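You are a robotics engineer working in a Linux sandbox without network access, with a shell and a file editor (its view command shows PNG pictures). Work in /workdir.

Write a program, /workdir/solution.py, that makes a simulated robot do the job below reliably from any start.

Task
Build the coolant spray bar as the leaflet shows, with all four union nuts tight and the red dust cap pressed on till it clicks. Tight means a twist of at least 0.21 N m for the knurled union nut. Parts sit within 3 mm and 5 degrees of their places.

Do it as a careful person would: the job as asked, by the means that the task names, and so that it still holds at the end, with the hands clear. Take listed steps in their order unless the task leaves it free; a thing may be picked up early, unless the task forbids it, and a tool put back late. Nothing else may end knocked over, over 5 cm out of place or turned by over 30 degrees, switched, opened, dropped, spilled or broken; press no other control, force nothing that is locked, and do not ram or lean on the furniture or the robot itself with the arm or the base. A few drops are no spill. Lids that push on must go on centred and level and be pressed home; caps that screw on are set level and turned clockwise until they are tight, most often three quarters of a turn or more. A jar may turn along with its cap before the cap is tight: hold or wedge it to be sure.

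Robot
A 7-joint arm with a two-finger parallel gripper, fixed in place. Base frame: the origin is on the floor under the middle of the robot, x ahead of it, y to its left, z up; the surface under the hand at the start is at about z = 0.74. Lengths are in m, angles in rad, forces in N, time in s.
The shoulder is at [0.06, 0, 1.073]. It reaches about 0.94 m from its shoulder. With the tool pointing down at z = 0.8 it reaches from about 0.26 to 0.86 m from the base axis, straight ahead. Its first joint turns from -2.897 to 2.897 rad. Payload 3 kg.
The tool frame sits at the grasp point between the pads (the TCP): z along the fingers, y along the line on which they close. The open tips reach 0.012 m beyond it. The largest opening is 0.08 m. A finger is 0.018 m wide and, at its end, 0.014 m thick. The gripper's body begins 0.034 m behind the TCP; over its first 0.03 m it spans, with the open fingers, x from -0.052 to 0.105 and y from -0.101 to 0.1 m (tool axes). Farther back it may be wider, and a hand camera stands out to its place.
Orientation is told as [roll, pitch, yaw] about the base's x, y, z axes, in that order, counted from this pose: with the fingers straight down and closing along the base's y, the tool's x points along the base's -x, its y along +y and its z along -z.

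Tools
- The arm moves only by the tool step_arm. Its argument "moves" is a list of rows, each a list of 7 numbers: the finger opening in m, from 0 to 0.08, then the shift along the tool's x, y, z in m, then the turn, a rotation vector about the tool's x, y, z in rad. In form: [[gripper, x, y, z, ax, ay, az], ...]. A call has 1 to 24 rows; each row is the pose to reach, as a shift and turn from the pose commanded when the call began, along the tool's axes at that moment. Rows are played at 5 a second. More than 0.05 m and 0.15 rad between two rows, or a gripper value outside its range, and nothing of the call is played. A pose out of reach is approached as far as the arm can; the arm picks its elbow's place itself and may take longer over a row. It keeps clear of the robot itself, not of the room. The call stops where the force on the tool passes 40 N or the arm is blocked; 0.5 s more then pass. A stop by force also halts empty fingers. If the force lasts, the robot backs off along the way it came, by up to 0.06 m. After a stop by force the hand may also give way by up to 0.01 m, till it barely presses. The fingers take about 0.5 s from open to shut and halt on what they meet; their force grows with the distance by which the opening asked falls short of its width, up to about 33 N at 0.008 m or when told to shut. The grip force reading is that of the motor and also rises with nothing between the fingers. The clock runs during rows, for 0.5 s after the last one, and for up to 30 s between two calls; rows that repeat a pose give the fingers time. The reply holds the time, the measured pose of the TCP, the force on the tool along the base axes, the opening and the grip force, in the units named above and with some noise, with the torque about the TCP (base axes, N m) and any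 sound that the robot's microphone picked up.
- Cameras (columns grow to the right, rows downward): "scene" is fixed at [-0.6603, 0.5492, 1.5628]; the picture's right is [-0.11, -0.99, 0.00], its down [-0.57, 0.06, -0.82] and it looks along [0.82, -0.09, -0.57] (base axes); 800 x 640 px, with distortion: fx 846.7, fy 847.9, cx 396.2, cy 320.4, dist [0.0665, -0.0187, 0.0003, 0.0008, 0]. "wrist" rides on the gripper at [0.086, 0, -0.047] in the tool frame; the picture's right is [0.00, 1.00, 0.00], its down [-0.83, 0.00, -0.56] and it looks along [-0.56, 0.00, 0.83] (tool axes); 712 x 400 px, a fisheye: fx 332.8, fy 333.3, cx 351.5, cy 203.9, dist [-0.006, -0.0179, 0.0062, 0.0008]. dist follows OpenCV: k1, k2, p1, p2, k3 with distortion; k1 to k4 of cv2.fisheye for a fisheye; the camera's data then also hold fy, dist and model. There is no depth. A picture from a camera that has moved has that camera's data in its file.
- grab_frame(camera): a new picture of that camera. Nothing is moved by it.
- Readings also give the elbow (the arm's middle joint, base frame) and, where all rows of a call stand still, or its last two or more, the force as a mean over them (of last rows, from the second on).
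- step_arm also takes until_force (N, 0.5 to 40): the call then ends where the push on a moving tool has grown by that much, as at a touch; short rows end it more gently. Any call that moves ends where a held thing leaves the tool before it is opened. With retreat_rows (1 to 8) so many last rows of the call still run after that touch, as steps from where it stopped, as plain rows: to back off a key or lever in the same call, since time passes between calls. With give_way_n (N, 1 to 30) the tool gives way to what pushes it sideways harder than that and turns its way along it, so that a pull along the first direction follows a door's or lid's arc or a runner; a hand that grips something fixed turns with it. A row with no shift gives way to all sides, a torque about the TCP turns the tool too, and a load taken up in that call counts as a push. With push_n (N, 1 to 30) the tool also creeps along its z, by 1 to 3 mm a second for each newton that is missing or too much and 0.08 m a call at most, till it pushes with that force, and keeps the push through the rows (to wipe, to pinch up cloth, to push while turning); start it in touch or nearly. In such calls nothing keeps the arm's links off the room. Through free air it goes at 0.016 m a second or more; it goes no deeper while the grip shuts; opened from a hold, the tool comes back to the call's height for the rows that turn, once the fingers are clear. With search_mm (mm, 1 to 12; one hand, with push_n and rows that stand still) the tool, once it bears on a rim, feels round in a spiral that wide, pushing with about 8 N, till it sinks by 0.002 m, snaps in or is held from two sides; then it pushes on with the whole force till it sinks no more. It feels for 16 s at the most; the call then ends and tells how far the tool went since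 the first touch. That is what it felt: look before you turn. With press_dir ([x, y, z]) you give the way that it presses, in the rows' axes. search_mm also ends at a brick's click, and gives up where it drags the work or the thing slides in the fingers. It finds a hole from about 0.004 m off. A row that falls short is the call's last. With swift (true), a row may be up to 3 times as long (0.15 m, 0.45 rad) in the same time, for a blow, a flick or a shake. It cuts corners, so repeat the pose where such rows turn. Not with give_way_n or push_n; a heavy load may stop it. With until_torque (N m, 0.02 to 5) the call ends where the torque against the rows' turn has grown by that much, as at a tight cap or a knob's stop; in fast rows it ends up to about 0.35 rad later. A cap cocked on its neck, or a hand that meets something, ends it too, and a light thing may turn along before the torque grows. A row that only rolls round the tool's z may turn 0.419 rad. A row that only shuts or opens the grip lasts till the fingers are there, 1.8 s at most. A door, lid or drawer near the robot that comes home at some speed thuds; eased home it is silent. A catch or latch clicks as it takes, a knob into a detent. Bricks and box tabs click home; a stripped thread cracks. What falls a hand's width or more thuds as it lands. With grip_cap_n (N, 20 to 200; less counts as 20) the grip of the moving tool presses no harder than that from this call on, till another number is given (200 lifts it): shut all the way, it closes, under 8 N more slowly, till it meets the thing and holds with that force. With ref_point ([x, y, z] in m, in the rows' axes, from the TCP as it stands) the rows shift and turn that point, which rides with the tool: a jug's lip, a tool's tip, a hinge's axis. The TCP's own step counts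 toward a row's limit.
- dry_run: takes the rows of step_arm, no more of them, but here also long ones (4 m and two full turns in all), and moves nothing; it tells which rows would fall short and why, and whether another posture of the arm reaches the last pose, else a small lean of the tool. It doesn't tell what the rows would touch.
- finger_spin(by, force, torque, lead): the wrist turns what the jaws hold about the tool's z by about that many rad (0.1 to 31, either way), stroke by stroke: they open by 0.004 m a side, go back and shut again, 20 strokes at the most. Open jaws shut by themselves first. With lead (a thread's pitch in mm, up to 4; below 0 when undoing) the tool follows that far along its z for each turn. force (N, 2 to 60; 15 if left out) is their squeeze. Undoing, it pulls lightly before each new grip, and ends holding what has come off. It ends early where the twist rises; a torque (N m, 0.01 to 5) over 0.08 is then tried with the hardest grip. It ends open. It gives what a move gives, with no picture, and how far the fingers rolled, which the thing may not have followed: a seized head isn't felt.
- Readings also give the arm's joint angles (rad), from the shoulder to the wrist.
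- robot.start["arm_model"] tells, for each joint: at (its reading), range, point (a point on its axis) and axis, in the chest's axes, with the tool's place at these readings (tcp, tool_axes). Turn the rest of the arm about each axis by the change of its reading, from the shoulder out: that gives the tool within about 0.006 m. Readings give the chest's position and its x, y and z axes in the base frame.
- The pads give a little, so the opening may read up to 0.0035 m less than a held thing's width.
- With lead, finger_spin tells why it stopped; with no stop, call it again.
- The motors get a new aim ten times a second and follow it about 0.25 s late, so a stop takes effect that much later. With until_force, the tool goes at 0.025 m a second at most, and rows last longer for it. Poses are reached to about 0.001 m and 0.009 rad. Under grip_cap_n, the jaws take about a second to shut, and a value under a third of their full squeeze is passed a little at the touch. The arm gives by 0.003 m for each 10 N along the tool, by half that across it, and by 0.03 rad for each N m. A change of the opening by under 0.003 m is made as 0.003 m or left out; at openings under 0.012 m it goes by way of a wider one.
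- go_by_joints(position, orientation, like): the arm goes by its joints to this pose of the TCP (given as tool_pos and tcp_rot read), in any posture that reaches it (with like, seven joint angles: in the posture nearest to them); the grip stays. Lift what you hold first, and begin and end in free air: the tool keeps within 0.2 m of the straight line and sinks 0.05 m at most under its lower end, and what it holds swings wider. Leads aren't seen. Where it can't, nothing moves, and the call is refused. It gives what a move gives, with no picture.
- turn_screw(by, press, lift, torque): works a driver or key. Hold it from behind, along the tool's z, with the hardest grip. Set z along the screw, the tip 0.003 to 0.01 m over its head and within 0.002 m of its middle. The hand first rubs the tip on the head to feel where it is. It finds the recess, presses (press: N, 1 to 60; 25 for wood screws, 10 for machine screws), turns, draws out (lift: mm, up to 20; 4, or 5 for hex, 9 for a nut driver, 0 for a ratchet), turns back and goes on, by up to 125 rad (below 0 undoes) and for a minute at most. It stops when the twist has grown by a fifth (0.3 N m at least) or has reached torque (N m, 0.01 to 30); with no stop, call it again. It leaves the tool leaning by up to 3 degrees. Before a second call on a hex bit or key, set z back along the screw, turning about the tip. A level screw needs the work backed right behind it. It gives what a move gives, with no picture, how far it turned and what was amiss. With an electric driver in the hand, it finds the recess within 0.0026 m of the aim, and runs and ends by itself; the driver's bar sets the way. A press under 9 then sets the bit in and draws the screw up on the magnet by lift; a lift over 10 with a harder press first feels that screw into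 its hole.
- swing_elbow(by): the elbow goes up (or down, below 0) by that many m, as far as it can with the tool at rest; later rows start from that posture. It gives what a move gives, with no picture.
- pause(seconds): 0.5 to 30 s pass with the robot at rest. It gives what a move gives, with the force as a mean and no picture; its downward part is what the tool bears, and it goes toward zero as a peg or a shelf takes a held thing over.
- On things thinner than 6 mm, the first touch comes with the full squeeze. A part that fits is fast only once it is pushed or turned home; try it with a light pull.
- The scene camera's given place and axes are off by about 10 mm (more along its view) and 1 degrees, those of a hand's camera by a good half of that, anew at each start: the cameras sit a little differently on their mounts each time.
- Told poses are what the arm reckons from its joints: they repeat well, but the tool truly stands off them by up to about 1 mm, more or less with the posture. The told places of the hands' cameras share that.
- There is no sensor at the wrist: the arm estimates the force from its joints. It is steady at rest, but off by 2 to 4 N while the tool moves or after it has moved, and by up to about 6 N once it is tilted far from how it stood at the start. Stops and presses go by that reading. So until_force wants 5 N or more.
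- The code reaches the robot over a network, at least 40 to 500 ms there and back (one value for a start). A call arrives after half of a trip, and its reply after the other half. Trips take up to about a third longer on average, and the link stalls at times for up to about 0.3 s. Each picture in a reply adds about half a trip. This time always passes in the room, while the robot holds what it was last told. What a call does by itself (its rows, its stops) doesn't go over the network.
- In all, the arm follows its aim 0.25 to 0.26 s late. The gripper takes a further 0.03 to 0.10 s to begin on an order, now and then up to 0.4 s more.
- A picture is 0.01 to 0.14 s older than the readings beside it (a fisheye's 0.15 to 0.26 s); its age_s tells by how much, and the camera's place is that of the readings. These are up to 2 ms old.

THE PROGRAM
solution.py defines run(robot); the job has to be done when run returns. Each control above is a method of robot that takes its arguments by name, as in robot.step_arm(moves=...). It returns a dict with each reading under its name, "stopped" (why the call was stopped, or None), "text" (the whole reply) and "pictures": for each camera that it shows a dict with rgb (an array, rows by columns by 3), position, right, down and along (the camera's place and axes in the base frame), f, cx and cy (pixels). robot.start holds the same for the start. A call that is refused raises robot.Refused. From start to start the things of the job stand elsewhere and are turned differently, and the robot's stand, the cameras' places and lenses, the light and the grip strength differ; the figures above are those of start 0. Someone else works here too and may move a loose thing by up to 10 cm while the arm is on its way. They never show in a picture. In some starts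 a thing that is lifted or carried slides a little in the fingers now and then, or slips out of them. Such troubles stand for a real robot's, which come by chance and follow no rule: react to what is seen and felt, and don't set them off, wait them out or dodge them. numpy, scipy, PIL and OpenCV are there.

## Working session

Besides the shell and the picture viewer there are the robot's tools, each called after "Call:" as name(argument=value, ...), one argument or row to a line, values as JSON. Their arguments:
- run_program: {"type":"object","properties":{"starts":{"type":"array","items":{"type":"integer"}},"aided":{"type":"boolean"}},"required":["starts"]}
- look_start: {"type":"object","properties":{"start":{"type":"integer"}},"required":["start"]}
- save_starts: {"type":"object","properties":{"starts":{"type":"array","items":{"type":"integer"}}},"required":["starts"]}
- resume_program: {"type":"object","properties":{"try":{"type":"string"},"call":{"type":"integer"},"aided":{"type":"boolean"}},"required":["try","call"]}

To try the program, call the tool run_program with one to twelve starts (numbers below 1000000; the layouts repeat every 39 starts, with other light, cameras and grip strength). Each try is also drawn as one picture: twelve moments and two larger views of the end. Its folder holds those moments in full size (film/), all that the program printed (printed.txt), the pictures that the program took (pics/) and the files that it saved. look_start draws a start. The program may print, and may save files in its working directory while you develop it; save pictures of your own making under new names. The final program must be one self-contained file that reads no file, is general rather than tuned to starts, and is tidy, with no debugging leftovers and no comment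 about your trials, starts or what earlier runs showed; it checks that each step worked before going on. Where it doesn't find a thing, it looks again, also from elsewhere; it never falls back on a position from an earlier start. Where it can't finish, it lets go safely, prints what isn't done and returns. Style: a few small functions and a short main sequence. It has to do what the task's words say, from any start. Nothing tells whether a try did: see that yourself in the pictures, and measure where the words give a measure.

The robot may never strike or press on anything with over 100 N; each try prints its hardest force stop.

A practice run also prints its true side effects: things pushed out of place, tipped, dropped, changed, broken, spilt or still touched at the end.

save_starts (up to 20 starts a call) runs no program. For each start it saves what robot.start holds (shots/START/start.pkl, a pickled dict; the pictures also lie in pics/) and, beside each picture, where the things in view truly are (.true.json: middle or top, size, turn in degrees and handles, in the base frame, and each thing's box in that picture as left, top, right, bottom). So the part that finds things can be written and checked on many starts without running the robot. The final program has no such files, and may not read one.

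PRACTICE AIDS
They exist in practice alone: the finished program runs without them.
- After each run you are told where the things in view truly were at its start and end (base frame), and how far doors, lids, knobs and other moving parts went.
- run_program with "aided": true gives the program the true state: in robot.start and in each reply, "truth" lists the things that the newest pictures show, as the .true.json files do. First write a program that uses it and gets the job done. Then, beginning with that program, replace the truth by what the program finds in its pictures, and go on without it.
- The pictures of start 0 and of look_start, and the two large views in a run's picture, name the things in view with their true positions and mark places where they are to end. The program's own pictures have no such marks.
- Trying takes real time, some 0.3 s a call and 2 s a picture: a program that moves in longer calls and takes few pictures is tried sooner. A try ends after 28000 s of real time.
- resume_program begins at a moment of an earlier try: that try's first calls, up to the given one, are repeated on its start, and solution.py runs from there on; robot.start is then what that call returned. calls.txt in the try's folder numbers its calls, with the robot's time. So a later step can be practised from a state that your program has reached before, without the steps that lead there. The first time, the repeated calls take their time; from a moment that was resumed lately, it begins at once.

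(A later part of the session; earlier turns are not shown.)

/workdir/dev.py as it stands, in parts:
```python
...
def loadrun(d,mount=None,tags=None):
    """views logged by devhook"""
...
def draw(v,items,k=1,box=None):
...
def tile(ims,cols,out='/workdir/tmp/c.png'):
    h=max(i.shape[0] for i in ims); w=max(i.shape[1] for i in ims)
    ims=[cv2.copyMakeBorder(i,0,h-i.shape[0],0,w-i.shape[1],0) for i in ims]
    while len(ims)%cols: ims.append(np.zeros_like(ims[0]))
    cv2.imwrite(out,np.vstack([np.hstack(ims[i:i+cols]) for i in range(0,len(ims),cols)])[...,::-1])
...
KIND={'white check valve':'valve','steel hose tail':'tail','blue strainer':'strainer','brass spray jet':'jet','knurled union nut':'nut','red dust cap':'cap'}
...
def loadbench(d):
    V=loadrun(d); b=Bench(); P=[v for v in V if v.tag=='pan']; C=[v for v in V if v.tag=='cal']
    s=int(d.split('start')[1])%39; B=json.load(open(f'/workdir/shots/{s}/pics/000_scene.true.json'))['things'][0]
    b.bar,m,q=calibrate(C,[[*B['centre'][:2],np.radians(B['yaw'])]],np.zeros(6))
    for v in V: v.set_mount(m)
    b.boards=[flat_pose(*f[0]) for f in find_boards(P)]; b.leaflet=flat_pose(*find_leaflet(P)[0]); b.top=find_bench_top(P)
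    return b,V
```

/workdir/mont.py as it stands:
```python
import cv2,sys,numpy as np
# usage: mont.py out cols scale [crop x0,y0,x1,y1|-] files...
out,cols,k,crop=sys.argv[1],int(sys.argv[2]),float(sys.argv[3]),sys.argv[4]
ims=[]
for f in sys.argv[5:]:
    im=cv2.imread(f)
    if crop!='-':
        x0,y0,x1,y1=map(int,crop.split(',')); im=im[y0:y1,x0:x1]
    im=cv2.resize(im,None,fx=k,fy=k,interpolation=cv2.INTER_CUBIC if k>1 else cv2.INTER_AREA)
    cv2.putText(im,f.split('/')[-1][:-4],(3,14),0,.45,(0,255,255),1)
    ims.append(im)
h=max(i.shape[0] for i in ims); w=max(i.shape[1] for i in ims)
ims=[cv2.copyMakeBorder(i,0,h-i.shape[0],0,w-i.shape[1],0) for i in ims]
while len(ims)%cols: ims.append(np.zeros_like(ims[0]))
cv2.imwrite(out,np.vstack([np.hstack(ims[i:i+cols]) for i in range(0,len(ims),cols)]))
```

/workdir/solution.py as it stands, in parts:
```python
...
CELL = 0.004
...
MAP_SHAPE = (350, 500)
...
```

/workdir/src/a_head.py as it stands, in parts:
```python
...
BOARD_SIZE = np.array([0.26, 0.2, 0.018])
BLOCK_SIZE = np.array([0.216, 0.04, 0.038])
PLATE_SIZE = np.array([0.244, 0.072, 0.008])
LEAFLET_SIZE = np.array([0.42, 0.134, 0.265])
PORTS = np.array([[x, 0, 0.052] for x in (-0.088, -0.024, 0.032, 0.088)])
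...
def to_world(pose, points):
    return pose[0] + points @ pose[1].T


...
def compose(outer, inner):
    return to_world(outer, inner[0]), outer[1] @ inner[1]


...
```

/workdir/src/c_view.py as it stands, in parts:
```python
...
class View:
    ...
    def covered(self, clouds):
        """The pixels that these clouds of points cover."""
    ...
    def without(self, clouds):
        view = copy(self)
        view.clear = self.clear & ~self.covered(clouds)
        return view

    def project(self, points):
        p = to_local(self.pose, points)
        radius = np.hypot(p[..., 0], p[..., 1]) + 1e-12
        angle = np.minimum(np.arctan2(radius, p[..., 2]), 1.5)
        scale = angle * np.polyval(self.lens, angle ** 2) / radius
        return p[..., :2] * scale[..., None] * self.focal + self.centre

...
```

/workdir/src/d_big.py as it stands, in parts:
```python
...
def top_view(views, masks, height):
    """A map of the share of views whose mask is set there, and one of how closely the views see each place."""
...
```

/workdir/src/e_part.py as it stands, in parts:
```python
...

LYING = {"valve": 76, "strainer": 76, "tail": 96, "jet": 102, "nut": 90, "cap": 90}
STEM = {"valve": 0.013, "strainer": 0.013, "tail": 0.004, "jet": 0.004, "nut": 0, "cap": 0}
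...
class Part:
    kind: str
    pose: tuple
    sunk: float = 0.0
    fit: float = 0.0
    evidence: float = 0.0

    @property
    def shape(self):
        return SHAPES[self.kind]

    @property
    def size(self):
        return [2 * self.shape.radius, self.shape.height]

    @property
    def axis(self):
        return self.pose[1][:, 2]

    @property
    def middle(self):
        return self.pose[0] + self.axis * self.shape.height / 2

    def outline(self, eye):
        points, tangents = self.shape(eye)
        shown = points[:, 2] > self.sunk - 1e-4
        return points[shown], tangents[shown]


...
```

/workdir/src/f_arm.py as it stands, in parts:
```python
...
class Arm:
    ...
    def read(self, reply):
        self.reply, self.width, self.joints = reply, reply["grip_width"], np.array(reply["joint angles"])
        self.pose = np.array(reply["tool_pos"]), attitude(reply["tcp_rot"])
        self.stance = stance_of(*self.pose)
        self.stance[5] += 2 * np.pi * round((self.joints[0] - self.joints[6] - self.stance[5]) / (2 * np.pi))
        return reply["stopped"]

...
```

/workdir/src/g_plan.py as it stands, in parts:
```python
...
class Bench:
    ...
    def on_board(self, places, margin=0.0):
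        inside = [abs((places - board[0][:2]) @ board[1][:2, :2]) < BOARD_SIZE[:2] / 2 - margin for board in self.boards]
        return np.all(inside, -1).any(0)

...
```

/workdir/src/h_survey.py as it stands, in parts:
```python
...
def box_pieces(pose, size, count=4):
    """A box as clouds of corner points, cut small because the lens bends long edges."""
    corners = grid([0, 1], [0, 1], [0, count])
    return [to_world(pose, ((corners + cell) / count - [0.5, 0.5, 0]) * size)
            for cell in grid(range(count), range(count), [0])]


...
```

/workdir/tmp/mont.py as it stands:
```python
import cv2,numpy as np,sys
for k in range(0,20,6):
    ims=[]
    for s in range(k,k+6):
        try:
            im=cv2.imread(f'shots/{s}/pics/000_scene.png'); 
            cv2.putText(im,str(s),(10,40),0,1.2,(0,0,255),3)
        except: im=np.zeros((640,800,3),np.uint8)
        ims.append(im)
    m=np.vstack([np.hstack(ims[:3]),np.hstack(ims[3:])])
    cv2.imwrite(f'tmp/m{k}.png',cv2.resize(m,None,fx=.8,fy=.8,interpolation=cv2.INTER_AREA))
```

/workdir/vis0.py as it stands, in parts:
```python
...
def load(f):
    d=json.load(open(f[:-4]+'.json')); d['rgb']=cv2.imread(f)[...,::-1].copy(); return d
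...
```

```bash
cd /workdir && cat src/g_plan.py src/h_survey.py dev.py devhook.py tmp/xlib.py
```

```text
# ---------------------------------------------------------------- keeping clear

def box_skin(low, high, spacing):
    counts = np.ceil(np.subtract(high, low) / spacing).astype(int) + 1
    points = grid(*map(np.linspace, low, high, counts))
    return points[((points == low) | (points == high)).any(1)] * MM


FINGER_SKIN = np.vstack([box_skin(*FINGER[0], 5), box_skin(*FINGER[1], 10)])
HAND_SKIN = np.vstack([box_skin(*box, spacing) for box, spacing in zip(HAND, (11, 12, 25))])


def distance_to(points, pose, size):
    """Signed distances to a box (three sizes) or a cylinder (two sizes) that stands at the pose."""
    x, y, z = np.moveaxis(to_local([np.float32(a) for a in pose], points), -1, 0)
    sides = [np.hypot(x, y)] if len(size) == 2 else [x, y]
    beyond = [abs(a) - float(extent) / 2 for a, extent in zip([*sides, z - float(size[-1]) / 2], size)]
    return np.sqrt(sum(np.maximum(a, 0) ** 2 for a in beyond)) + np.minimum(np.max(beyond, 0), 0)


class Bench:
    """What is known to stand on the bench."""

    def __init__(self):
        self.top, self.bar, self.leaflet, self.boards = None, None, None, []
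        self.loose, self.stacks = [], [[] for _ in PORTS]

    def on_board(self, places, margin=0.0):
        inside = [abs((places - board[0][:2]) @ board[1][:2, :2]) < BOARD_SIZE[:2] / 2 - margin for board in self.boards]
        return np.all(inside, -1).any(0)

    def solids(self, skip=()):
        lean = about(0, -np.arctan2(*LEAFLET_SIZE[1:]))
        slab = compose(self.leaflet, (lean @ [0, 0.05, -0.05], lean))
        solids = [(slab, [LEAFLET_SIZE[0] + 0.01, 0.11, np.hypot(*LEAFLET_SIZE[1:]) + 0.06])]
        solids += [(board, BOARD_SIZE) for board in self.boards]
        if "bar" not in skip:
            solids += [(self.bar, PLATE_SIZE), (self.bar, BLOCK_SIZE)]
            solids += [(compose(self.bar, (port * [1, 1, 0], np.eye(3))), [0.022, port[2]]) for port in PORTS]
        parts = self.loose + [part for stack in self.stacks for part in stack]
        return solids + [(part.pose, part.size) for part in parts if part not in skip]

    def gaps(self, points, skip=(), within=0.03):
        """The distance from each point to the nearest thing, up to a limit."""
        points = np.float32(points)
        gaps = np.minimum(points[..., 2] - BENCH, within)
        for pose, size in self.solids(skip):
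            middle = np.float32(to_world(pose, UP * size[-1] / 2))
            near = np.square(points - middle).sum(-1) < (np.linalg.norm(size) / 2 + within) ** 2
            gaps[near] = np.minimum(gaps[near], distance_to(points[near], pose, size))
        return gaps


def room_for(arm, bench, stances, opening, skip=(), load=np.zeros((0, 3))):
    """For each stance, how far the hand and its load stay from things, and the joints from their limits."""
    joints, joint_room = arm.kinematics.solve(stances)
    gap, fine = np.full(len(stances), -1.0), joint_room > 0.15
    if fine.any():
        fingers = [(FINGER_SKIN + [0, opening / 2, 0]) * [1, side, 1] for side in (-1, 1)]
        skin = np.vstack([*fingers, HAND_SKIN, load])
        points = stances[fine, None, :3] + skin @ attitude(stances[fine, 3:]).swapaxes(1, 2)
        links = arm.kinematics.forward(joints[fine])[2]
        forearm = np.linspace(links[:, 3], links[:, 5], 6, axis=1)
        gap[fine] = np.minimum(bench.gaps(points, skip).min(1), bench.gaps(forearm, within=0.12).min(1) - 0.085)
    return gap, joint_room


def rows_through(corners):
    rows = []
    for a, b in zip(corners, corners[1:]):
        count = max(np.linalg.norm((b - a)[:3]) / 0.035, np.linalg.norm((b - a)[3:]) / 0.12)
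        rows += list(np.linspace(a, b, int(np.ceil(count)) + 1)[1:])
    return np.array(rows or corners[-1:])


def routes(start, end):
    """Ways between two stances: low and straight ones first, then higher ones nearer to the robot."""
    detours = sorted(grid([0, 0.02, 0.04, 0.07, 0.12, 0.2], [0, 0.05, 0.1, 0.18]), key=lambda d: 2 * d[0] + d[1])
    for rise, inward in detours:
        tops = np.array([start, start, end, end])
        tops[:, 2] = max(start[2], end[2]) + rise
        tops[1:3, :3] = polar(bearing_of(tops), np.maximum(reach_of(tops) - inward, 0.35), tops[:, 2])[1:3]
        yield rows_through([start, *tops, end])


def travel(arm, bench, goal, load=np.zeros((0, 3))):
    """Moves to the goal stance on the first route that is clear."""
    ends = room_for(arm, bench, np.array([arm.stance, goal]), arm.opening, load=load)[0]
    needed = np.clip(ends.min() - MM, 0, 0.012)
    for rows in routes(arm.stance, goal):
        if room_for(arm, bench, rows, arm.opening, load=load)[0].min() >= needed:
            arm.follow(rows)
            return arm.lift_elbow()
    raise Trouble("there is no clear way")


def vantage(arm, bench, point, distance, seen_from=(), pitches=(-0.3, 0, 0.3)):
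    """A stance that aims the camera at the point, from a side that the earlier views do not cover."""
    angles = grid([0], pitches, np.linspace(-np.pi, np.pi, 18, endpoint=False))
    rotations = attitude(angles)
    sights = rotations @ CAMERA[1][:, 2]
    for distance in distance * np.array([1, 1.3, 1.7, 2.2]):
        stances = stance_of(point - distance * sights - rotations @ CAMERA[0], rotations)
        gap, joint_room = room_for(arm, bench, stances, arm.opening)
        likeness = np.max([sights @ unit(point - view.pose[0]) for view in seen_from] or [0 * gap], 0)
        cost = 4 * np.maximum(likeness, 0.5) + 0.1 * abs(stances[:, 3:] - arm.stance[3:]).sum(1) + 0.3 * abs(angles[:, 1])
        fine = (gap > 0.015) & (joint_room > 0.3)
        if fine.any():
            return stances[fine][cost[fine].argmin()]
    raise Trouble("there is no place to look from")


def look_at(arm, bench, point, distance, seen_from=(), **options):
    travel(arm, bench, vantage(arm, bench, point, distance, seen_from, **options))
    return arm.look()

# ---------------------------------------------------------------- looking round

def pan(arm, bearings, reach=0.46, height=1.1):
    """Pictures from high above the near side of the bench."""
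    views = []
    for bearing in sorted(bearings, reverse=bool(bearing_of(arm.stance) > np.mean(bearings))):
        goal, lifted = np.r_[polar(bearing, reach, height), 0, 0, bearing], arm.stance.copy()
        lifted[2] = height
        arm.follow(rows_through([arm.stance, lifted, goal]))
        views.append(arm.look())
    return views


def box_pieces(pose, size, count=4):
    """A box as clouds of corner points, cut small because the lens bends long edges."""
    corners = grid([0, 1], [0, 1], [0, count])
    return [to_world(pose, ((corners + cell) / count - [0.5, 0.5, 0]) * size)
            for cell in grid(range(count), range(count), [0])]


def standing_out(view, bench):
    """The pixels that show neither bench nor board."""
    boards = view.covered([piece for board in bench.boards for piece in box_pieces(board, BOARD_SIZE)])
    usual = cv2.medianBlur(np.uint8(np.minimum(view.light, 255)), 71)
    bright = view.light > 1.25 * np.where(usual < 20, 20, usual) + 8
    coloured = view.colour["blue"] | view.colour["brass"] | view.colour["red"]
    return ~view.colour["green"] & (~boards | bright) | coloured


def find_spots(views, bench):
    """Places where something small seems to lie."""
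    floor = np.float32(bench.on_board(MAP_PLACES) * BOARD_SIZE[2])
    share, seen = top_view(views, [standing_out(view, bench) for view in views], floor + 0.01)
    share = cv2.GaussianBlur(share, (0, 0), 1.2) * (bench.top > 0.004)
    return share
import json,pickle,glob,os,sys,time
import numpy as np, cv2
np.set_printoptions(precision=4,suppress=True,linewidth=200)
for _f in sorted(glob.glob('/workdir/src/[a-y]_*.py')): exec(compile(open(_f).read(),_f,'exec'))
def loadpic(f):
    d=json.load(open(f[:-4]+'.json')); d['rgb']=cv2.imread(f)[...,::-1].copy(); return d
def toolof(p):
    R=Rotation.from_matrix(np.array([p['right'],p['down'],p['along']]).T@CAMERA[1].T).as_matrix(); return np.array(p['position'])-R@CAMERA[0],R
def loadview(f,mount=np.zeros(6),opening=.08):
    p=loadpic(f); return View(p,toolof(p),opening,mount)
def loadrun(d,mount=None,tags=None):
    """views logged by devhook"""
    L=[json.loads(l) for l in open(d+'/views.jsonl')]; F=sorted(glob.glob(d+'/pics/*_wrist.png'),key=lambda f:int(os.path.basename(f).split('_')[0]))[1:]
    if mount is None: mount=np.array(L[-1]['mount'])
    out=[]
    for l,f in zip(L,F):
        if tags and l['tag'] not in tags: continue
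        v=View(loadpic(f),(np.array(l['p']),np.array(l['R'])),l['w'],mount); v.tag=l['tag']; v.file=f; v.truth=l.get('truth'); out.append(v)
    return out
def draw(v,items,k=1,box=None):
    im=np.clip(v.image,0,255).astype(np.uint8); o=np.zeros(2)
    if box is not None:
        x,y,h=map(int,box); im=cv2.getRectSubPix(im,(2*h+1,2*h+1),(x,y)); o=np.array([x-h,y-h])
    im=cv2.resize(im,None,fx=k,fy=k,interpolation=cv2.INTER_CUBIC)
    for outline,pose,*col in items:
        P=outline(to_local(pose,v.pose[0]))[0]
        for q in v.project(to_world(pose,P)):
            if abs(q).max()<2000: cv2.circle(im,tuple(np.int32(((q-o+.5)*k-.5)*16)),12,col[0] if col else (255,0,255),-1,16,4)
    return im
def tile(ims,cols,out='/workdir/tmp/c.png'):
    h=max(i.shape[0] for i in ims); w=max(i.shape[1] for i in ims)
    ims=[cv2.copyMakeBorder(i,0,h-i.shape[0],0,w-i.shape[1],0) for i in ims]
    while len(ims)%cols: ims.append(np.zeros_like(ims[0]))
    cv2.imwrite(out,np.vstack([np.hstack(ims[i:i+cols]) for i in range(0,len(ims),cols)])[...,::-1])
def label(im,t): cv2.putText(im,t,(3,14),0,.45,(255,255,0),1); return im
KIND={'white check valve':'valve','steel hose tail':'tail','blue strainer':'strainer','brass spray jet':'jet','knurled union nut':'nut','red dust cap':'cap'}
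def truepart(t):
    k=KIND[t['name']]; tilt=np.radians(t['tilt']); az=np.radians(t['yaw']+90); c=t['centre']
    if t['tilt']==0: floor=t['foot_top_z'][0]
    else: floor=BENCH if c[2]<.76 else BENCH+.018
    sunk=STEM[k] if t['tilt']==0 and .742<floor<.757 else 0
    if sunk: floor=BENCH+.018-sunk
    return Part(k,rest_pose(k,floor,c[0],c[1],az,tilt),sunk),(floor,c[0],c[1],az,tilt)
def instances(runs):
    out=[]
    for d in runs:
        V=loadrun(d); s=int(d.split('start')[1])%39
        P=[t for t in json.load(open(f'/workdir/shots/{s}/pics/000_scene.true.json'))['things'] if t['size'][0]<.05]; P.sort(key=lambda t:-bearing_of(np.array(t['centre'])))
        for i,t in enumerate(P):
            W=[v for v in V if v.tag=='p%d'%i]
            if len(W)==2 and any(u['name']==t['name'] and np.linalg.norm(np.subtract(u['centre'],t['centre']))<.003 for u in W[1].truth): out.append((t,W,d))
    return out
def loadbench(d):
    V=loadrun(d); b=Bench(); P=[v for v in V if v.tag=='pan']; C=[v for v in V if v.tag=='cal']
    s=int(d.split('start')[1])%39; B=json.load(open(f'/workdir/shots/{s}/pics/000_scene.true.json'))['things'][0]
    b.bar,m,q=calibrate(C,[[*B['centre'][:2],np.radians(B['yaw'])]],np.zeros(6))
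    for v in V: v.set_mount(m)
    b.boards=[flat_pose(*f[0]) for f in find_boards(P)]; b.leaflet=flat_pose(*find_leaflet(P)[0]); b.top=find_bench_top(P)
    return b,V

# ===== dev hook =====
import json as _json, time as _time
np.set_printoptions(precision=4,suppress=True,linewidth=200)
_LOG=open('log.txt','w'); _VJ=open('views.jsonl','w'); TAG=['']; _T0=_time.time()
def log(*x): print('%5.0f'%(_time.time()-_T0),*x,file=_LOG,flush=True)
_look=Arm.look
def _look2(self):
    self.read(self.robot.pause(seconds=0.5))
    r=self.robot.grab_frame(camera="wrist"); self.truth=r.get('truth')
    _VJ.write(_json.dumps(dict(tag=TAG[0],p=self.pose[0].tolist(),R=self.pose[1].tolist(),w=self.width,mount=list(self.mount),truth=r.get('truth')))+'\n'); _VJ.flush()
    return View(r["pictures"]["wrist"], self.pose, self.width, self.mount)
Arm.look=_look2
_follow=Arm.follow
def _follow2(self,stances,**kw):
    _follow(self,stances,**kw)
    q,room=self.kinematics.solve(stances[-1:]); e=(self.pose[0]-stances[-1,:3])*1e3
    if abs(q[0]-self.joints).max()>.9 or abs(e).max()>3: log('  posture',len(stances),stances[-1].round(2),'err',e.round(1),'q',self.joints.round(2),'plan',q[0].round(2))
Arm.follow=_follow2
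_le=Arm.lift_elbow
def _le2(self):
    q=self.joints.copy(); p=self.pose[0].copy(); t=self.reply['time_s']; _le(self)
    if (q!=self.joints).any(): log('  elbow',q.round(2),self.joints.round(2),((self.pose[0]-p)*1e3).round(1),round(self.reply['time_s']-t,1))
Arm.lift_elbow=_le2
KIND={'white check valve':'valve','steel hose tail':'tail','blue strainer':'strainer','brass spray jet':'jet','knurled union nut':'nut','red dust cap':'cap'}
def brief(arm):
    r=arm.reply; extra=[l[:230] for l in r['text'].split('\n') if not l.startswith(('time_s','tool_pos','tcp_rot','contact_f','wrist_t','grip_','joint','elbow','chest','truth'))]
    return f"t{r['time_s']} {r['tool_pos']} F{r['contact_force']} w{r['grip_width']} {extra}"
def run(robot):
    import traceback
    try: run2(robot)
    except Exception: print(traceback.format_exc()[-900:])
def setup(robot):
    arm=Arm(robot); bench=Bench(); T=robot.start['truth']
    B=[t for t in T if t['name']=='spray bar body'][0]; b=bearing_of(np.array(B['centre']))
    TAG[0]='pan'; V=pan(arm,b+np.radians([-30,0,30]))
    bench.bar,arm.mount,q=calibrate(V,[[*B['centre'][:2],np.radians(B['yaw'])]],arm.mount)
    bench.boards=[flat_pose(*f[0]) for f in find_boards(V)]; bench.leaflet=flat_pose(*find_leaflet(V)[0])
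    TAG[0]='cal'; C=[]
    for i in range(4): C.append(look_at(arm,bench,bench.bar[0]+UP*.04,.16,C,pitches=[(0,),(-.45,),(0,),(.45,)][i]))
    bench.bar,arm.mount,q=calibrate(C,[place_of(bench.bar)],arm.mount); log('cal',q,arm.mount*1e3,place_of(bench.bar),bench.bar[0])
    for t in T:
        if t['name'] in KIND:
            k=KIND[t['name']]; tilt=np.radians(t['tilt']); c=t['centre']
            floor=t['foot_top_z'][0] if t['tilt']==0 else BENCH
            bench.loose.append(Part(k,rest_pose(k,floor,c[0],c[1],np.radians(t['yaw']+90),tilt)))
    TAG[0]='x'
    return arm,bench
def settle(arm,goal,tol=.00035):
    for i in range(5):
        e=goal[:3]-arm.pose[0]
        if np.linalg.norm(e[:2])<tol: break
        arm.follow(goal[None])
def best(arm,bench,stances,opening,skip=()):
    gap,room=room_for(arm,bench,stances,opening,skip)
    cost=-np.minimum(gap,.006)*1000+10*(room<.3)+.1*abs(stances[:,5]-arm.stance[5]); return stances[cost.argmin()]
def yaws(pos,pitch=0):
    R=attitude(grid([0],[pitch],np.linspace(-np.pi,np.pi,24,endpoint=False))); return stance_of(np.tile(pos,(24,1)),R)
def lifted(s,h): return s+[0,0,h,0,0,0]
def tr(arm,part):
    arm.look(); p=part.middle
    c=[t for t in arm.truth if KIND.get(t['name'])==part.kind]
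    t=min(c,key=lambda t:np.linalg.norm(t['centre']-p)) if c else None
    return t and (t['centre'],t['tilt'],t['foot_top_z'])
```

View /workdir/start0/pics/000_scene.png

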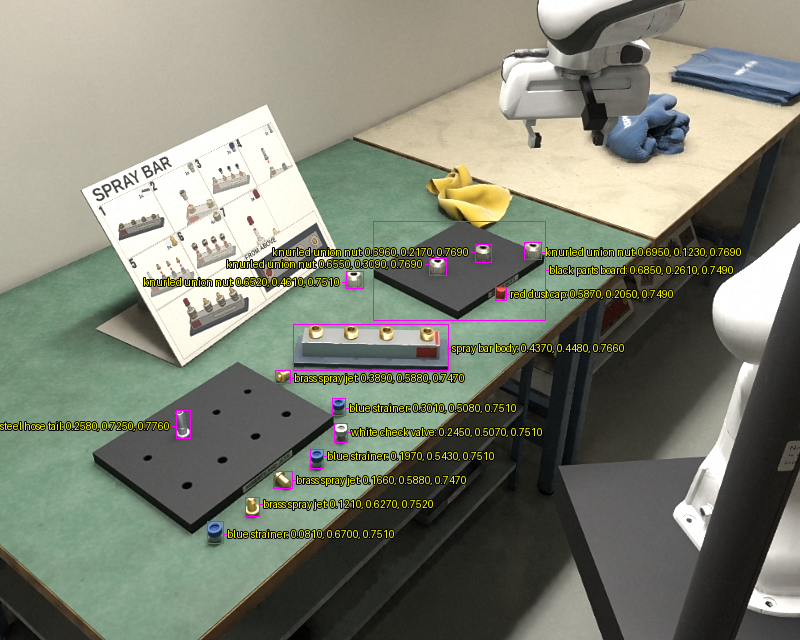

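```bash
cd /workdir && cat tmp/x1.py tmp/x2.py; ls tmp runs; cat tmp/t6.py; python3 -c "
import json
d=json.load(open('shots/5/pics/000_scene.true.json'))
for t in d['things']: print({k:t[k] for k in t if k not in ('box','handles')})
"
```

```text
def run(robot):
    import traceback
    try: run2(robot)
    except Exception: print(traceback.format_exc()[-900:])
def run2(robot):
    arm=Arm(robot); bench=Bench(); T=robot.start['truth']
    B=[t for t in T if t['name']=='spray bar body'][0]; b=bearing_of(np.array(B['centre']))
    TAG[0]='pan'; V=pan(arm,b+np.radians([-40,-20,0,20,40]))
    bench.bar,arm.mount,q=calibrate(V,sum(map(both_ways,bar_guesses(V)),[]),arm.mount); log('bar',place_of(bench.bar),q,arm.mount*1e3,B['centre'],np.radians(B['yaw']))
    F=find_boards(V); bench.boards=[flat_pose(*f[0]) for f in F]; log('boards',F)
    l=find_leaflet(V); bench.leaflet=flat_pose(*l[0]); log('leaflet',l)
    if q<.2 or l[1]<.3 or F[1][1]<.3: return
    TAG[0]='cal'; C=[]
    for i in range(6): C.append(look_at(arm,bench,bench.bar[0]+UP*.04,.16,C,pitches=[(0,),(-.45,),(0,),(.45,),(-.45,),(0.45,)][i]))
    bench.bar,arm.mount,q=calibrate(C,both_ways(place_of(bench.bar)),arm.mount); log('cal',q,arm.mount*1e3,place_of(bench.bar),bench.bar[0])
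    TAG[0]='mid'
    for db in np.radians([-36,-18,0,18,36]):
        look_at(arm,bench,polar(b+db,reach_of(bench.bar[0])+.03,BENCH),.33,pitches=(0.15,))
    P=[t for t in T if t['size'][0]<.05]; P.sort(key=lambda t:-bearing_of(np.array(t['centre'])))
    for i,t in enumerate(P):
        TAG[0]='p%d'%i; C=[]
        for k in range(2): C.append(look_at(arm,bench,np.array(t['centre']),.15,C))
    log('done',arm.reply['time_s'])
def run2(robot):
    arm,bench=setup(robot)
    TIP={'valve':.0145,'strainer':.0145,'jet':.0085,'tail':.02,'nut':.0125,'cap':.006}
    ENTRY={'valve':.792,'strainer':.792,'jet':.801,'tail':.801,'nut':.822,'cap':.840}
    SEAT={'valve':.779,'strainer':.779,'jet':.797,'tail':.797,'nut':.7895,'cap':.826}
    jobs=[('valve',0,(1.5,0)),('strainer',1,(0,2)),('strainer',2,(-3,0)),('strainer',3,(2,2)),('tail',0,(1.5,1)),('jet',1,(0,2)),('jet',2,(-3,0)),('jet',3,(1,0)),('nut',0,(1.5,1.5)),('nut',1,(0,3)),('cap',0,(1.5,0))]
    for kind,port,off in jobs:
        part=[p for p in bench.loose if p.kind==kind][0]
        C=[]
        for k in range(2): C.append(look_at(arm,bench,part.middle,.15,C,pitches=(0,)))
        found=identify(C,[kind],part.middle[:2],[part.pose[0][2]>.743]); log(kind,port,off,'seen',((found.pose[0]-part.pose[0])*1e3).round(1),found.fit)
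        if found.axis[2]>.9: part.pose=found.pose
        op=part.size[0]+.012; arm.opening=op
        g=best(arm,bench,yaws(part.pose[0]+UP*(TIP[kind]+.012)),op,[part])
        travel(arm,bench,lifted(g,.06)); settle(arm,lifted(g,.06)); arm.shift(UP*(g[2]-arm.pose[0][2]),.01); arm.grip(0.); log(' grip',arm.width)
        hold=relative(arm.pose,part.pose); hold[0][1]=0; bench.loose.remove(part); arm.shift(UP*.07)
        entry=ENTRY[kind]+(.018 if (kind,port)==('nut',0) else 0)
        seat=to_world(bench.bar,PORTS[port]); seat[2]=SEAT[kind]
        g=best(arm,bench,yaws(seat+UP*(TIP[kind]+.012)),op); R=attitude(g[3:]); g[:3]=seat-R@(hold[0]+np.r_[off,0]*MM)
        h=lifted(g,entry-SEAT[kind]+.01); travel(arm,bench,lifted(h,.02)); arm.shift(-UP*.02); settle(arm,h); arm.look()
        arm.shift(-UP*.008,.004)
        arm.play(np.zeros((3,3)),push_n=6,search_mm=4); log(' search','left %.1f'%((arm.pose[0][2]-g[2])*1e3),'lat',((arm.pose[0]-g[:3])@R*1e3)[:2].round(1),brief(arm))
        if kind=='cap':
            for n in (12,20,30):
                arm.play(np.zeros((12,3)),push_n=n); log(' push',n,'left %.1f'%((arm.pose[0][2]-g[2])*1e3),brief(arm))
        elif arm.pose[0][2]-g[2]>.002 and entry-SEAT[kind]-(arm.pose[0][2]-g[2])>.002:
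            arm.shift(UP*(g[2]-arm.pose[0][2]),.002,until_force=6); log(' down','left %.1f'%((arm.pose[0][2]-g[2])*1e3),brief(arm))
        if kind=='nut' and port==0:
            for i in range(3):
                arm.read(robot.finger_spin(by=20,force=20,torque=.3,lead=1.5)); log(' spin',brief(arm))
                if 'torque asked' in arm.reply['text']: break
        arm.grip(op); arm.shift(UP*.05); part.pose=(seat,np.eye(3)); bench.stacks[port].append(part); log(' ->',tr(arm,part),seat)
runs:
002_start1
004_start30
005_start15
005_start27
006_start27
007_start27
008_start27
009_start27
010_start27
011_start11
011_start18
012_start11
012_start18
012_start25
012_start5
013_start27

tmp:
bargeo.py
bargeo2.py
bargeo3.py
c.png
col.py
crop.py
d.png
e.png
fitport.py
fitprof.py
m0.png
m12.png
m18.png
m6.png
mont.py
o.txt
o1.txt
ortho.py
t1.py
t2.py
t3.py
t4.py
t5.py
t6.py
tab.py
tab2.py
x1.py
x2.py
xlib.py
import sys; sys.path.insert(0,'/workdir')
from dev import *
for d in sorted(glob.glob('runs/012_*')):
    V=loadrun(d,tags=['cal','pan','mid']); s=int(d.split('start')[1])%39; B=json.load(open(f'/workdir/shots/{s}/pics/000_scene.true.json'))['things'][0]
    g=[[*B['centre'][:2],np.radians(B['yaw'])]]
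    for tags in (['cal'],['cal','pan'],['cal','pan','mid'],['pan','mid']):
        W=[v for v in V if v.tag in tags]
        bar,m,q=calibrate(W,g,np.zeros(6)); bar,m2,q2=calibrate(W,[place_of(bar)],m)
        W[0].set_mount(m2); e=to_local(W[0].pose,W[0].tool[0]+W[0].tool[1]@[0,0,.02]); W[0].set_mount(0*m)
        print(s,tags,round(q,3),round(q2,3),(m*1e3).round(1),(m2*1e3).round(1),'tcp',((to_local(W[0].tool,to_world(W[0].pose,e))-[0,0,.02])*1e3).round(2))
{'name': 'spray bar body', 'centre': [0.582, 0.456, 0.766], 'size': [0.244, 0.072, 0.052], 'yaw': -177.0, 'tilt': 0, 'foot_top_z': [0.74, 0.792]}
{'name': 'white check valve', 'centre': [0.422, 0.488, 0.748], 'size': [0.018, 0.018, 0.022], 'yaw': -6.0, 'tilt': 76, 'foot_top_z': [0.735, 0.761]}
{'name': 'steel hose tail', 'centre': [0.494, 0.547, 0.747], 'size': [0.018, 0.018, 0.043], 'yaw': -134.0, 'tilt': 96, 'foot_top_z': [0.733, 0.762]}
{'name': 'blue strainer', 'centre': [0.34, 0.47, 0.751], 'size': [0.018, 0.018, 0.022], 'yaw': 142.0, 'tilt': 0, 'foot_top_z': [0.74, 0.762]}
{'name': 'brass spray jet', 'centre': [0.334, 0.488, 0.747], 'size': [0.018, 0.018, 0.024], 'yaw': 136.0, 'tilt': 102, 'foot_top_z': [0.735, 0.76]}
{'name': 'blue strainer', 'centre': [0.265, 0.675, 0.756], 'size': [0.018, 0.018, 0.022], 'yaw': 88.0, 'tilt': 0, 'foot_top_z': [0.745, 0.767]}
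{'name': 'brass spray jet', 'centre': [0.449, 0.605, 0.767], 'size': [0.018, 0.018, 0.024], 'yaw': -84.0, 'tilt': 0, 'foot_top_z': [0.754, 0.779]}
{'name': 'blue strainer', 'centre': [0.216, 0.626, 0.751], 'size': [0.018, 0.018, 0.022], 'yaw': 74.0, 'tilt': 0, 'foot_top_z': [0.74, 0.762]}
{'name': 'brass spray jet', 'centre': [0.267, 0.543, 0.752], 'size': [0.018, 0.018, 0.024], 'yaw': 92.0, 'tilt': 0, 'foot_top_z': [0.74, 0.764]}
{'name': 'knurled union nut', 'centre': [0.624, 0.287, 0.769], 'size': [0.03, 0.03, 0.023], 'yaw': -121.0, 'tilt': 0, 'foot_top_z': [0.758, 0.781]}
{'name': 'knurled union nut', 'centre': [0.841, 0.117, 0.751], 'size': [0.03, 0.03, 0.023], 'yaw': 13.0, 'tilt': 0, 'foot_top_z': [0.74, 0.763]}
{'name': 'knurled union nut', 'centre': [0.698, 0.319, 0.769], 'size': [0.03, 0.03, 0.023], 'yaw': 41.0, 'tilt': 0, 'foot_top_z': [0.758, 0.781]}
{'name': 'knurled union nut', 'centre': [0.84, 0.229, 0.769], 'size': [0.03, 0.03, 0.023], 'yaw': 145.0, 'tilt': 0, 'foot_top_z': [0.758, 0.781]}
{'name': 'red dust cap', 'centre': [0.895, 0.195, 0.748], 'size': [0.017, 0.017, 0.018], 'yaw': 53.0, 'tilt': 90, 'foot_top_z': [0.737, 0.76]}
```

```bash
cd /workdir
python3 mont.py tmp/c.png 4 0.5 - $(for s in 1 2 3 4 7 8 9 10 12 13 14 23; do echo shots/$s/pics/000_scene.png; done)
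```

```text
(no output)
```

View /workdir/tmp/c.png

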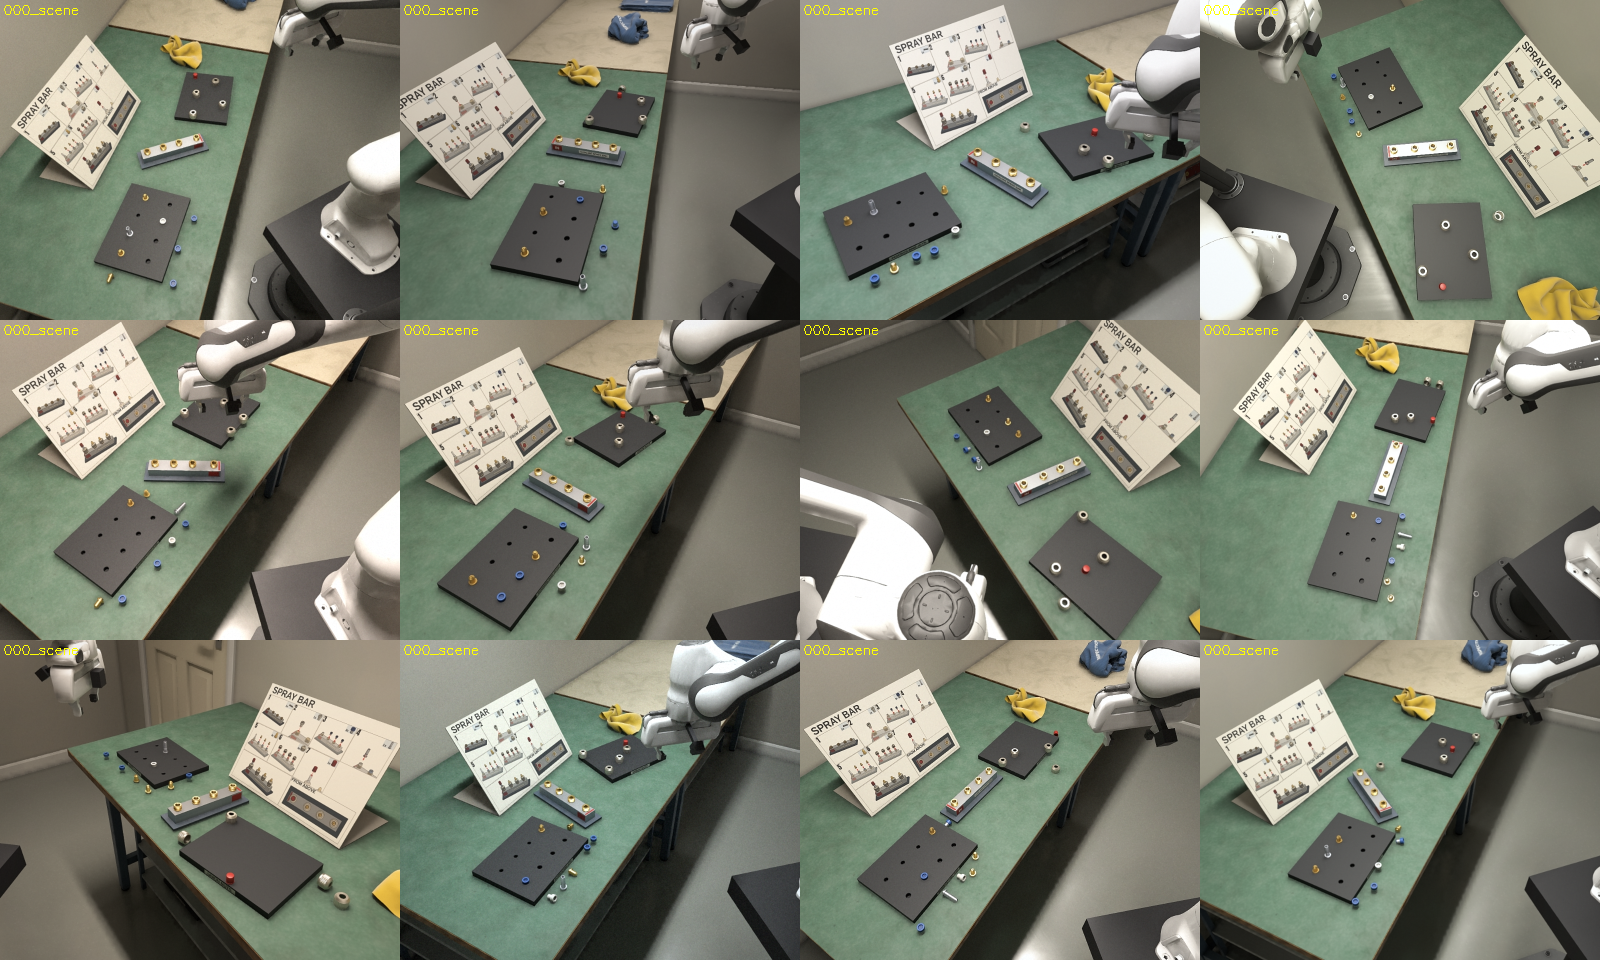

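```bash
cd /workdir && python3 - <<'E'
s=open('src/h_survey.py').read()
i=s.index('def standing_out')
s=s[:i]+'''def plain_pixels(view, bench):
    """The pixels that show something grey or white that is no board."""
    boards = view.covered([piece for board in bench.boards for piece in box_pieces(board, BOARD_SIZE)])
    usual = cv2.medianBlur(np.uint8(np.clip(view.light, 20, 255)), 91)
    coloured = np.any([view.colour[name] for name in ("green", "blue", "brass", "red")], 0)
    return ~coloured & (~boards | (view.light > 1.25 * usual + 8))


def find_spots(views, bench):
    """Places where something small seems to lie, the plainest first, with the kinds that its colour allows."""
    views = [view.without(bench.screens()) for view in views]
    floor, spots = bench.on_board(MAP_PLACES) * BOARD_SIZE[2], []
    for colour, kinds in KINDS.items():
        masks = [plain_pixels(view, bench) if colour == "plain" else view.colour[colour] for view in views]
        share = top_view(views, masks, floor + 0.009)[0] * (bench.top > 0.002)
        blobs = np.zeros(MAP_SHAPE, np.uint8)
        for rim in cv2.findContours(np.uint8(share > 0.55), cv2.RETR_EXTERNAL, cv2.CHAIN_APPROX_NONE)[0]:
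            cv2.drawContours(blobs, [rim], 0, int(cv2.contourArea(rim) * CELL ** 2 < 0.004), -1)
        bulk = cv2.GaussianBlur(np.float32(blobs), (0, 0), 1.3)
        for cell in np.argwhere((bulk > 0.3) & (bulk == cv2.dilate(bulk, np.ones((5, 5))))):
            spots.append((bulk[tuple(cell)], MAP_PLACES[tuple(cell)], kinds, colour))
    return sorted(spots, key=lambda spot: -spot[0])
'''
open('src/h_survey.py','w').write(s)
s=open('src/e_part.py').read()
s=s.replace('LYING = {','KINDS = {"blue": ["strainer"], "brass": ["jet"], "red": ["cap"], "plain": ["valve", "tail", "nut"]}\nLYING = {')
open('src/e_part.py','w').write(s)
s=open('src/g_plan.py').read()
s=s.replace('''    def solids(self, skip=()):''','''    def screens(self):
        """The bar and the leaflet, as clouds of points."""
        along, up = np.meshgrid(np.linspace(-0.51, 0.51, 9), np.linspace(-0.01, 1.01, 6))
        sheet = to_world(self.leaflet, np.dstack([along, up, up]) * LEAFLET_SIZE)
        shade = to_world(self.leaflet, np.dstack([along, 1.2 * up, 0 * up]) * LEAFLET_SIZE)
        clouds = [side[i:i + 2, k:k + 2].reshape(-1, 3) for side in (sheet, shade) for i, k in np.ndindex(5, 8)]
        clouds += box_pieces(self.bar, PLATE_SIZE) + box_pieces(self.bar, BLOCK_SIZE)
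        for port, stack in zip(PORTS, self.stacks):
            clouds += [part.cloud for part in stack + [Part("port", compose(self.bar, (port, np.eye(3))))]]
        return clouds

    def solids(self, skip=()):''')
open('src/g_plan.py','w').write(s)
s=open('src/e_part.py').read()
s=s.replace('''    def outline(self, eye):''','''    @property
    def cloud(self):
        return to_world(self.pose, self.shape.rims[0])

    def outline(self, eye):''')
open('src/e_part.py','w').write(s)
E
cat > tmp/t7.py <<'E'
import sys; sys.path.insert(0,'/workdir')
from dev import *
for d in sorted(glob.glob('runs/012_*')):
    b,V=loadbench(d); s=int(d.split('start')[1])%39
    W=[v for v in V if v.tag in('mid',)]
    T=[t for t in json.load(open(f'/workdir/shots/{s}/pics/000_scene.true.json'))['things'] if t['size'][0]<.05]
    t0=time.time(); S=find_spots(W,b); print(d,len(S),round(time.time()-t0,1))
    for w,p,k,c in S:
        e=[np.linalg.norm(p-t['centre'][:2]) for t in T]; t=T[np.argmin(e)]
        print('  %.2f'%w,c,p,KIND[t['name']],t['tilt'],'%.0f'%(min(e)*1e3),'' if min(e)<.012 and KIND[t['name']] in k else '<<<<')
    for t in T:
        if not any(np.linalg.norm(p-t['centre'][:2])<.012 and KIND[t['name']] in k for w,p,k,c in S): print('  MISSED',t['name'],t['centre'],t['tilt'])
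E
python3 tmp/t7.py | grep -v '[0-9] $'
```

```text
runs/012_start11 25 0.3
  1.00 brass [1.024 0.176] nut 0 136 <<<<
  1.00 plain [0.988 0.572] cap 0 294 <<<<
  1.00 brass [1.064 0.232] nut 0 161 <<<<
  0.99 plain [1.012 0.524] cap 0 275 <<<<
  0.99 brass [1.084 0.268] nut 0 183 <<<<
  0.98 plain [1.096 0.244] nut 0 193 <<<<
  0.97 plain [1.052 0.188] nut 0 157 <<<<
  0.62 plain [0.396 0.516] strainer 76 6 <<<<
  0.32 plain [0.292 0.616] jet 0 8 <<<<
runs/012_start18 19 0.2
  1.00 brass [0.892 0.156] nut 0 141 <<<<
  1.00 brass [0.892 0.16 ] nut 0 140 <<<<
  0.66 plain [0.144 0.704] strainer 76 6 <<<<
  0.62 plain [0.172 0.6  ] strainer 76 7 <<<<
  0.32 plain [0.256 0.728] jet 0 6 <<<<
  0.32 plain [0.256 0.732] jet 0 5 <<<<
runs/012_start25 69 0.2
  0.99 plain [0.932 0.608] nut 0 404 <<<<
  0.96 plain [0.328 0.572] jet 0 1 <<<<
  0.79 plain [0.388 0.996] jet 0 256 <<<<
  0.71 plain [0.172 0.784] strainer 76 156 <<<<
  0.71 plain [0.176 0.784] strainer 76 154 <<<<
  0.71 plain [0.176 0.788] strainer 76 158 <<<<
  0.71 plain [0.18  0.788] strainer 76 156 <<<<
  0.71 plain [0.18  0.792] strainer 76 160 <<<<
  0.71 plain [0.184 0.792] strainer 76 158 <<<<
  0.71 plain [0.184 0.796] strainer 76 162 <<<<
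  0.71 plain [0.188 0.796] strainer 76 160 <<<<
  0.71 plain [0.188 0.8  ] strainer 76 164 <<<<
  0.71 plain [0.192 0.8  ] strainer 76 162 <<<<
  0.71 plain [0.192 0.804] strainer 76 166 <<<<
  0.71 plain [0.196 0.804] strainer 76 164 <<<<
  0.71 plain [0.196 0.808] strainer 76 168 <<<<
  0.71 plain [0.2   0.808] strainer 76 167 <<<<
  0.71 plain [0.2   0.812] strainer 76 171 <<<<
  0.71 plain [0.204 0.812] strainer 76 170 <<<<
  0.71 plain [0.204 0.816] strainer 76 173 <<<<
  0.71 plain [0.208 0.816] strainer 76 172 <<<<
  0.71 plain [0.208 0.82 ] strainer 76 176 <<<<
  0.71 plain [0.212 0.82 ] strainer 76 175 <<<<
  0.71 plain [0.212 0.824] strainer 76 179 <<<<
  0.71 plain [0.216 0.824] strainer 76 178 <<<<
  0.71 plain [0.216 0.828] strainer 76 182 <<<<
  0.71 plain [0.22  0.828] strainer 76 182 <<<<
  0.71 plain [0.22  0.832] strainer 76 186 <<<<
  0.71 plain [0.224 0.832] strainer 76 185 <<<<
  0.71 plain [0.224 0.836] strainer 76 189 <<<<
  0.71 plain [0.228 0.836] jet 0 186 <<<<
  0.71 plain [0.228 0.84 ] jet 0 188 <<<<
  0.71 plain [0.232 0.84 ] jet 0 184 <<<<
  0.71 plain [0.232 0.844] jet 0 187 <<<<
  0.71 plain [0.236 0.844] jet 0 183 <<<<
  0.71 plain [0.236 0.848] jet 0 186 <<<<
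  0.71 plain [0.24  0.848] jet 0 182 <<<<
  0.71 plain [0.24  0.852] jet 0 185 <<<<
  0.71 plain [0.244 0.852] jet 0 182 <<<<
  0.71 plain [0.244 0.856] jet 0 184 <<<<
  0.71 plain [0.248 0.856] jet 0 181 <<<<
  0.71 plain [0.248 0.86 ] jet 0 184 <<<<
  0.71 plain [0.252 0.86 ] jet 0 181 <<<<
  0.71 plain [0.252 0.864] jet 0 183 <<<<
  0.71 plain [0.256 0.864] jet 0 180 <<<<
  0.71 plain [0.256 0.868] jet 0 183 <<<<
  0.71 plain [0.26  0.868] jet 0 180 <<<<
  0.71 plain [0.132 0.74 ] strainer 76 150 <<<<
  0.68 plain [0.312 0.916] jet 0 191 <<<<
  0.64 plain [0.092 0.704] strainer 76 168 <<<<
  0.60 plain [0.256 0.652] strainer 76 6 <<<<
  0.59 plain [0.512 0.528] strainer 76 9 <<<<
  0.36 plain [0.424 0.344] jet 0 112 <<<<
  0.36 plain [0.464 0.304] jet 0 155 <<<<
  0.32 plain [1.06  0.092] nut 0 130 <<<<
  0.31 plain [0.28  0.488] strainer 0 79 <<<<
  0.31 plain [0.34  0.428] jet 0 97 <<<<
  MISSED brass spray jet [0.329, 0.572, 0.752] 0
runs/012_start5 98 0.2
  0.99 plain [0.932 0.572] nut 0 345 <<<<
  0.99 plain [0.916 0.6  ] nut 0 356 <<<<
  0.91 plain [ 0.924 -0.096] nut 0 229 <<<<
  0.91 plain [ 0.9  -0.12] nut 0 244 <<<<
  0.47 brass [ 0.976 -0.052] nut 0 216 <<<<
  0.40 plain [0.288 0.408] strainer 0 81 <<<<
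  0.40 plain [0.292 0.404] strainer 0 82 <<<<
  0.40 plain [0.292 0.408] strainer 0 78 <<<<
  0.40 plain [0.296 0.4  ] strainer 0 83 <<<<
  0.40 plain [0.296 0.404] strainer 0 79 <<<<
  0.40 plain [0.3   0.396] strainer 0 84 <<<<
  0.40 plain [0.3 0.4] strainer 0 81 <<<<
  0.40 plain [0.304 0.392] strainer 0 86 <<<<
  0.40 plain [0.304 0.396] strainer 0 82 <<<<
  0.40 plain [0.308 0.388] strainer 0 88 <<<<
  0.40 plain [0.308 0.392] strainer 0 84 <<<<
  0.40 plain [0.312 0.384] strainer 0 90 <<<<
  0.40 plain [0.312 0.388] strainer 0 87 <<<<
  0.40 plain [0.316 0.38 ] strainer 0 93 <<<<
  0.40 plain [0.316 0.384] strainer 0 89 <<<<
  0.40 plain [0.32  0.376] strainer 0 96 <<<<
  0.40 plain [0.32 0.38] strainer 0 92 <<<<
  0.40 plain [0.324 0.372] strainer 0 99 <<<<
  0.40 plain [0.324 0.376] strainer 0 95 <<<<
  0.40 plain [0.328 0.368] strainer 0 103 <<<<
  0.40 plain [0.328 0.372] strainer 0 99 <<<<
  0.40 plain [0.392 0.304] strainer 0 174 <<<<
  0.40 plain [0.396 0.3  ] strainer 0 179 <<<<
  0.40 plain [0.396 0.304] strainer 0 175 <<<<
  0.40 plain [0.4   0.296] strainer 0 184 <<<<
  0.40 plain [0.4 0.3] strainer 0 180 <<<<
  0.40 plain [0.404 0.292] strainer 0 189 <<<<
  0.40 plain [0.404 0.296] strainer 0 185 <<<<
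  0.40 plain [0.408 0.288] strainer 0 194 <<<<
  0.40 plain [0.408 0.292] strainer 0 191 <<<<
  0.40 plain [0.412 0.284] strainer 0 199 <<<<
  0.40 plain [0.412 0.288] strainer 0 196 <<<<
  0.40 plain [0.416 0.28 ] strainer 0 205 <<<<
  0.40 plain [0.416 0.284] strainer 0 201 <<<<
  0.40 plain [0.42  0.276] nut 0 204 <<<<
  0.40 plain [0.42 0.28] nut 0 204 <<<<
  0.40 plain [0.424 0.272] nut 0 201 <<<<
  0.40 plain [0.424 0.276] nut 0 200 <<<<
  0.40 plain [0.428 0.268] nut 0 197 <<<<
  0.40 plain [0.428 0.272] nut 0 197 <<<<
  0.40 plain [0.432 0.264] nut 0 193 <<<<
  0.40 plain [0.432 0.268] nut 0 193 <<<<
  0.40 plain [0.436 0.26 ] nut 0 190 <<<<
  0.40 plain [0.436 0.264] nut 0 189 <<<<
  0.40 plain [0.44  0.256] nut 0 187 <<<<
  0.40 plain [0.44 0.26] nut 0 186 <<<<
  0.40 plain [0.444 0.252] nut 0 183 <<<<
  0.40 plain [0.444 0.256] nut 0 183 <<<<
  0.40 plain [0.448 0.248] nut 0 180 <<<<
  0.40 plain [0.448 0.252] nut 0 179 <<<<
  0.40 plain [0.452 0.244] nut 0 177 <<<<
  0.40 plain [0.452 0.248] nut 0 176 <<<<
  0.40 plain [0.456 0.24 ] nut 0 174 <<<<
  0.40 plain [0.456 0.244] nut 0 173 <<<<
  0.40 plain [0.46  0.236] nut 0 172 <<<<
  0.40 plain [0.46 0.24] nut 0 171 <<<<
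  0.40 plain [0.464 0.232] nut 0 169 <<<<
  0.40 plain [0.464 0.236] nut 0 168 <<<<
  0.40 plain [0.468 0.228] nut 0 167 <<<<
  0.40 plain [0.468 0.232] nut 0 165 <<<<
  0.40 plain [0.472 0.224] nut 0 165 <<<<
  0.40 plain [0.472 0.228] nut 0 163 <<<<
  0.40 plain [0.476 0.22 ] nut 0 162 <<<<
  0.40 plain [0.476 0.224] nut 0 161 <<<<
  0.40 plain [0.48  0.216] nut 0 161 <<<<
  0.40 plain [0.48 0.22] nut 0 159 <<<<
  0.40 plain [0.484 0.212] nut 0 159 <<<<
  0.40 plain [0.484 0.216] nut 0 157 <<<<
  0.40 plain [0.488 0.208] nut 0 157 <<<<
  0.40 plain [0.488 0.212] nut 0 155 <<<<
  0.40 plain [0.492 0.204] nut 0 156 <<<<
  0.40 plain [0.492 0.208] nut 0 154 <<<<
  0.40 plain [0.496 0.2  ] nut 0 155 <<<<
  0.40 plain [0.496 0.204] nut 0 153 <<<<
  0.40 plain [0.5   0.196] nut 0 154 <<<<
  0.40 plain [0.5 0.2] nut 0 151 <<<<
  0.40 plain [0.34 0.48] strainer 0 10 <<<<
  0.36 plain [ 1.008 -0.012] nut 0 211 <<<<
  0.36 plain [0.356 0.34 ] strainer 0 131 <<<<
  0.33 plain [0.272 0.548] jet 0 7 <<<<
```

```bash
cd /workdir && cat > tmp/t8.py <<'E'
import sys; sys.path.insert(0,'/workdir')
from dev import *
ims=[]
for d in sorted(glob.glob('runs/012_*')):
    V=loadrun(d,tags=['mid']); s=int(d.split('start')[1])%39
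    T=[t for t in json.load(open(f'/workdir/shots/{s}/pics/000_scene.true.json'))['things'] if t['size'][0]<.05]
    for t in T:
        if KIND[t['name']] in('nut',): continue
        c=np.array(t['centre']); v=min(V,key=lambda v:np.linalg.norm(v.project(c)-v.centre)); q=v.project(c)
        a=draw(v,[],3,(*q,22))
        m=np.zeros(v.light.shape+(3,),np.float32)+128
        for k,col in dict(green=(0,90,0),blue=(0,0,255),brass=(255,200,0),red=(255,0,0)).items(): m[v.colour[k]]=col
        v2=copy(v); v2.image=m; ims.append(np.vstack([a,draw(v2,[],3,(*q,22))]))
tile(ims,9)
E
python3 tmp/t8.py
```

```text
(no output)
```

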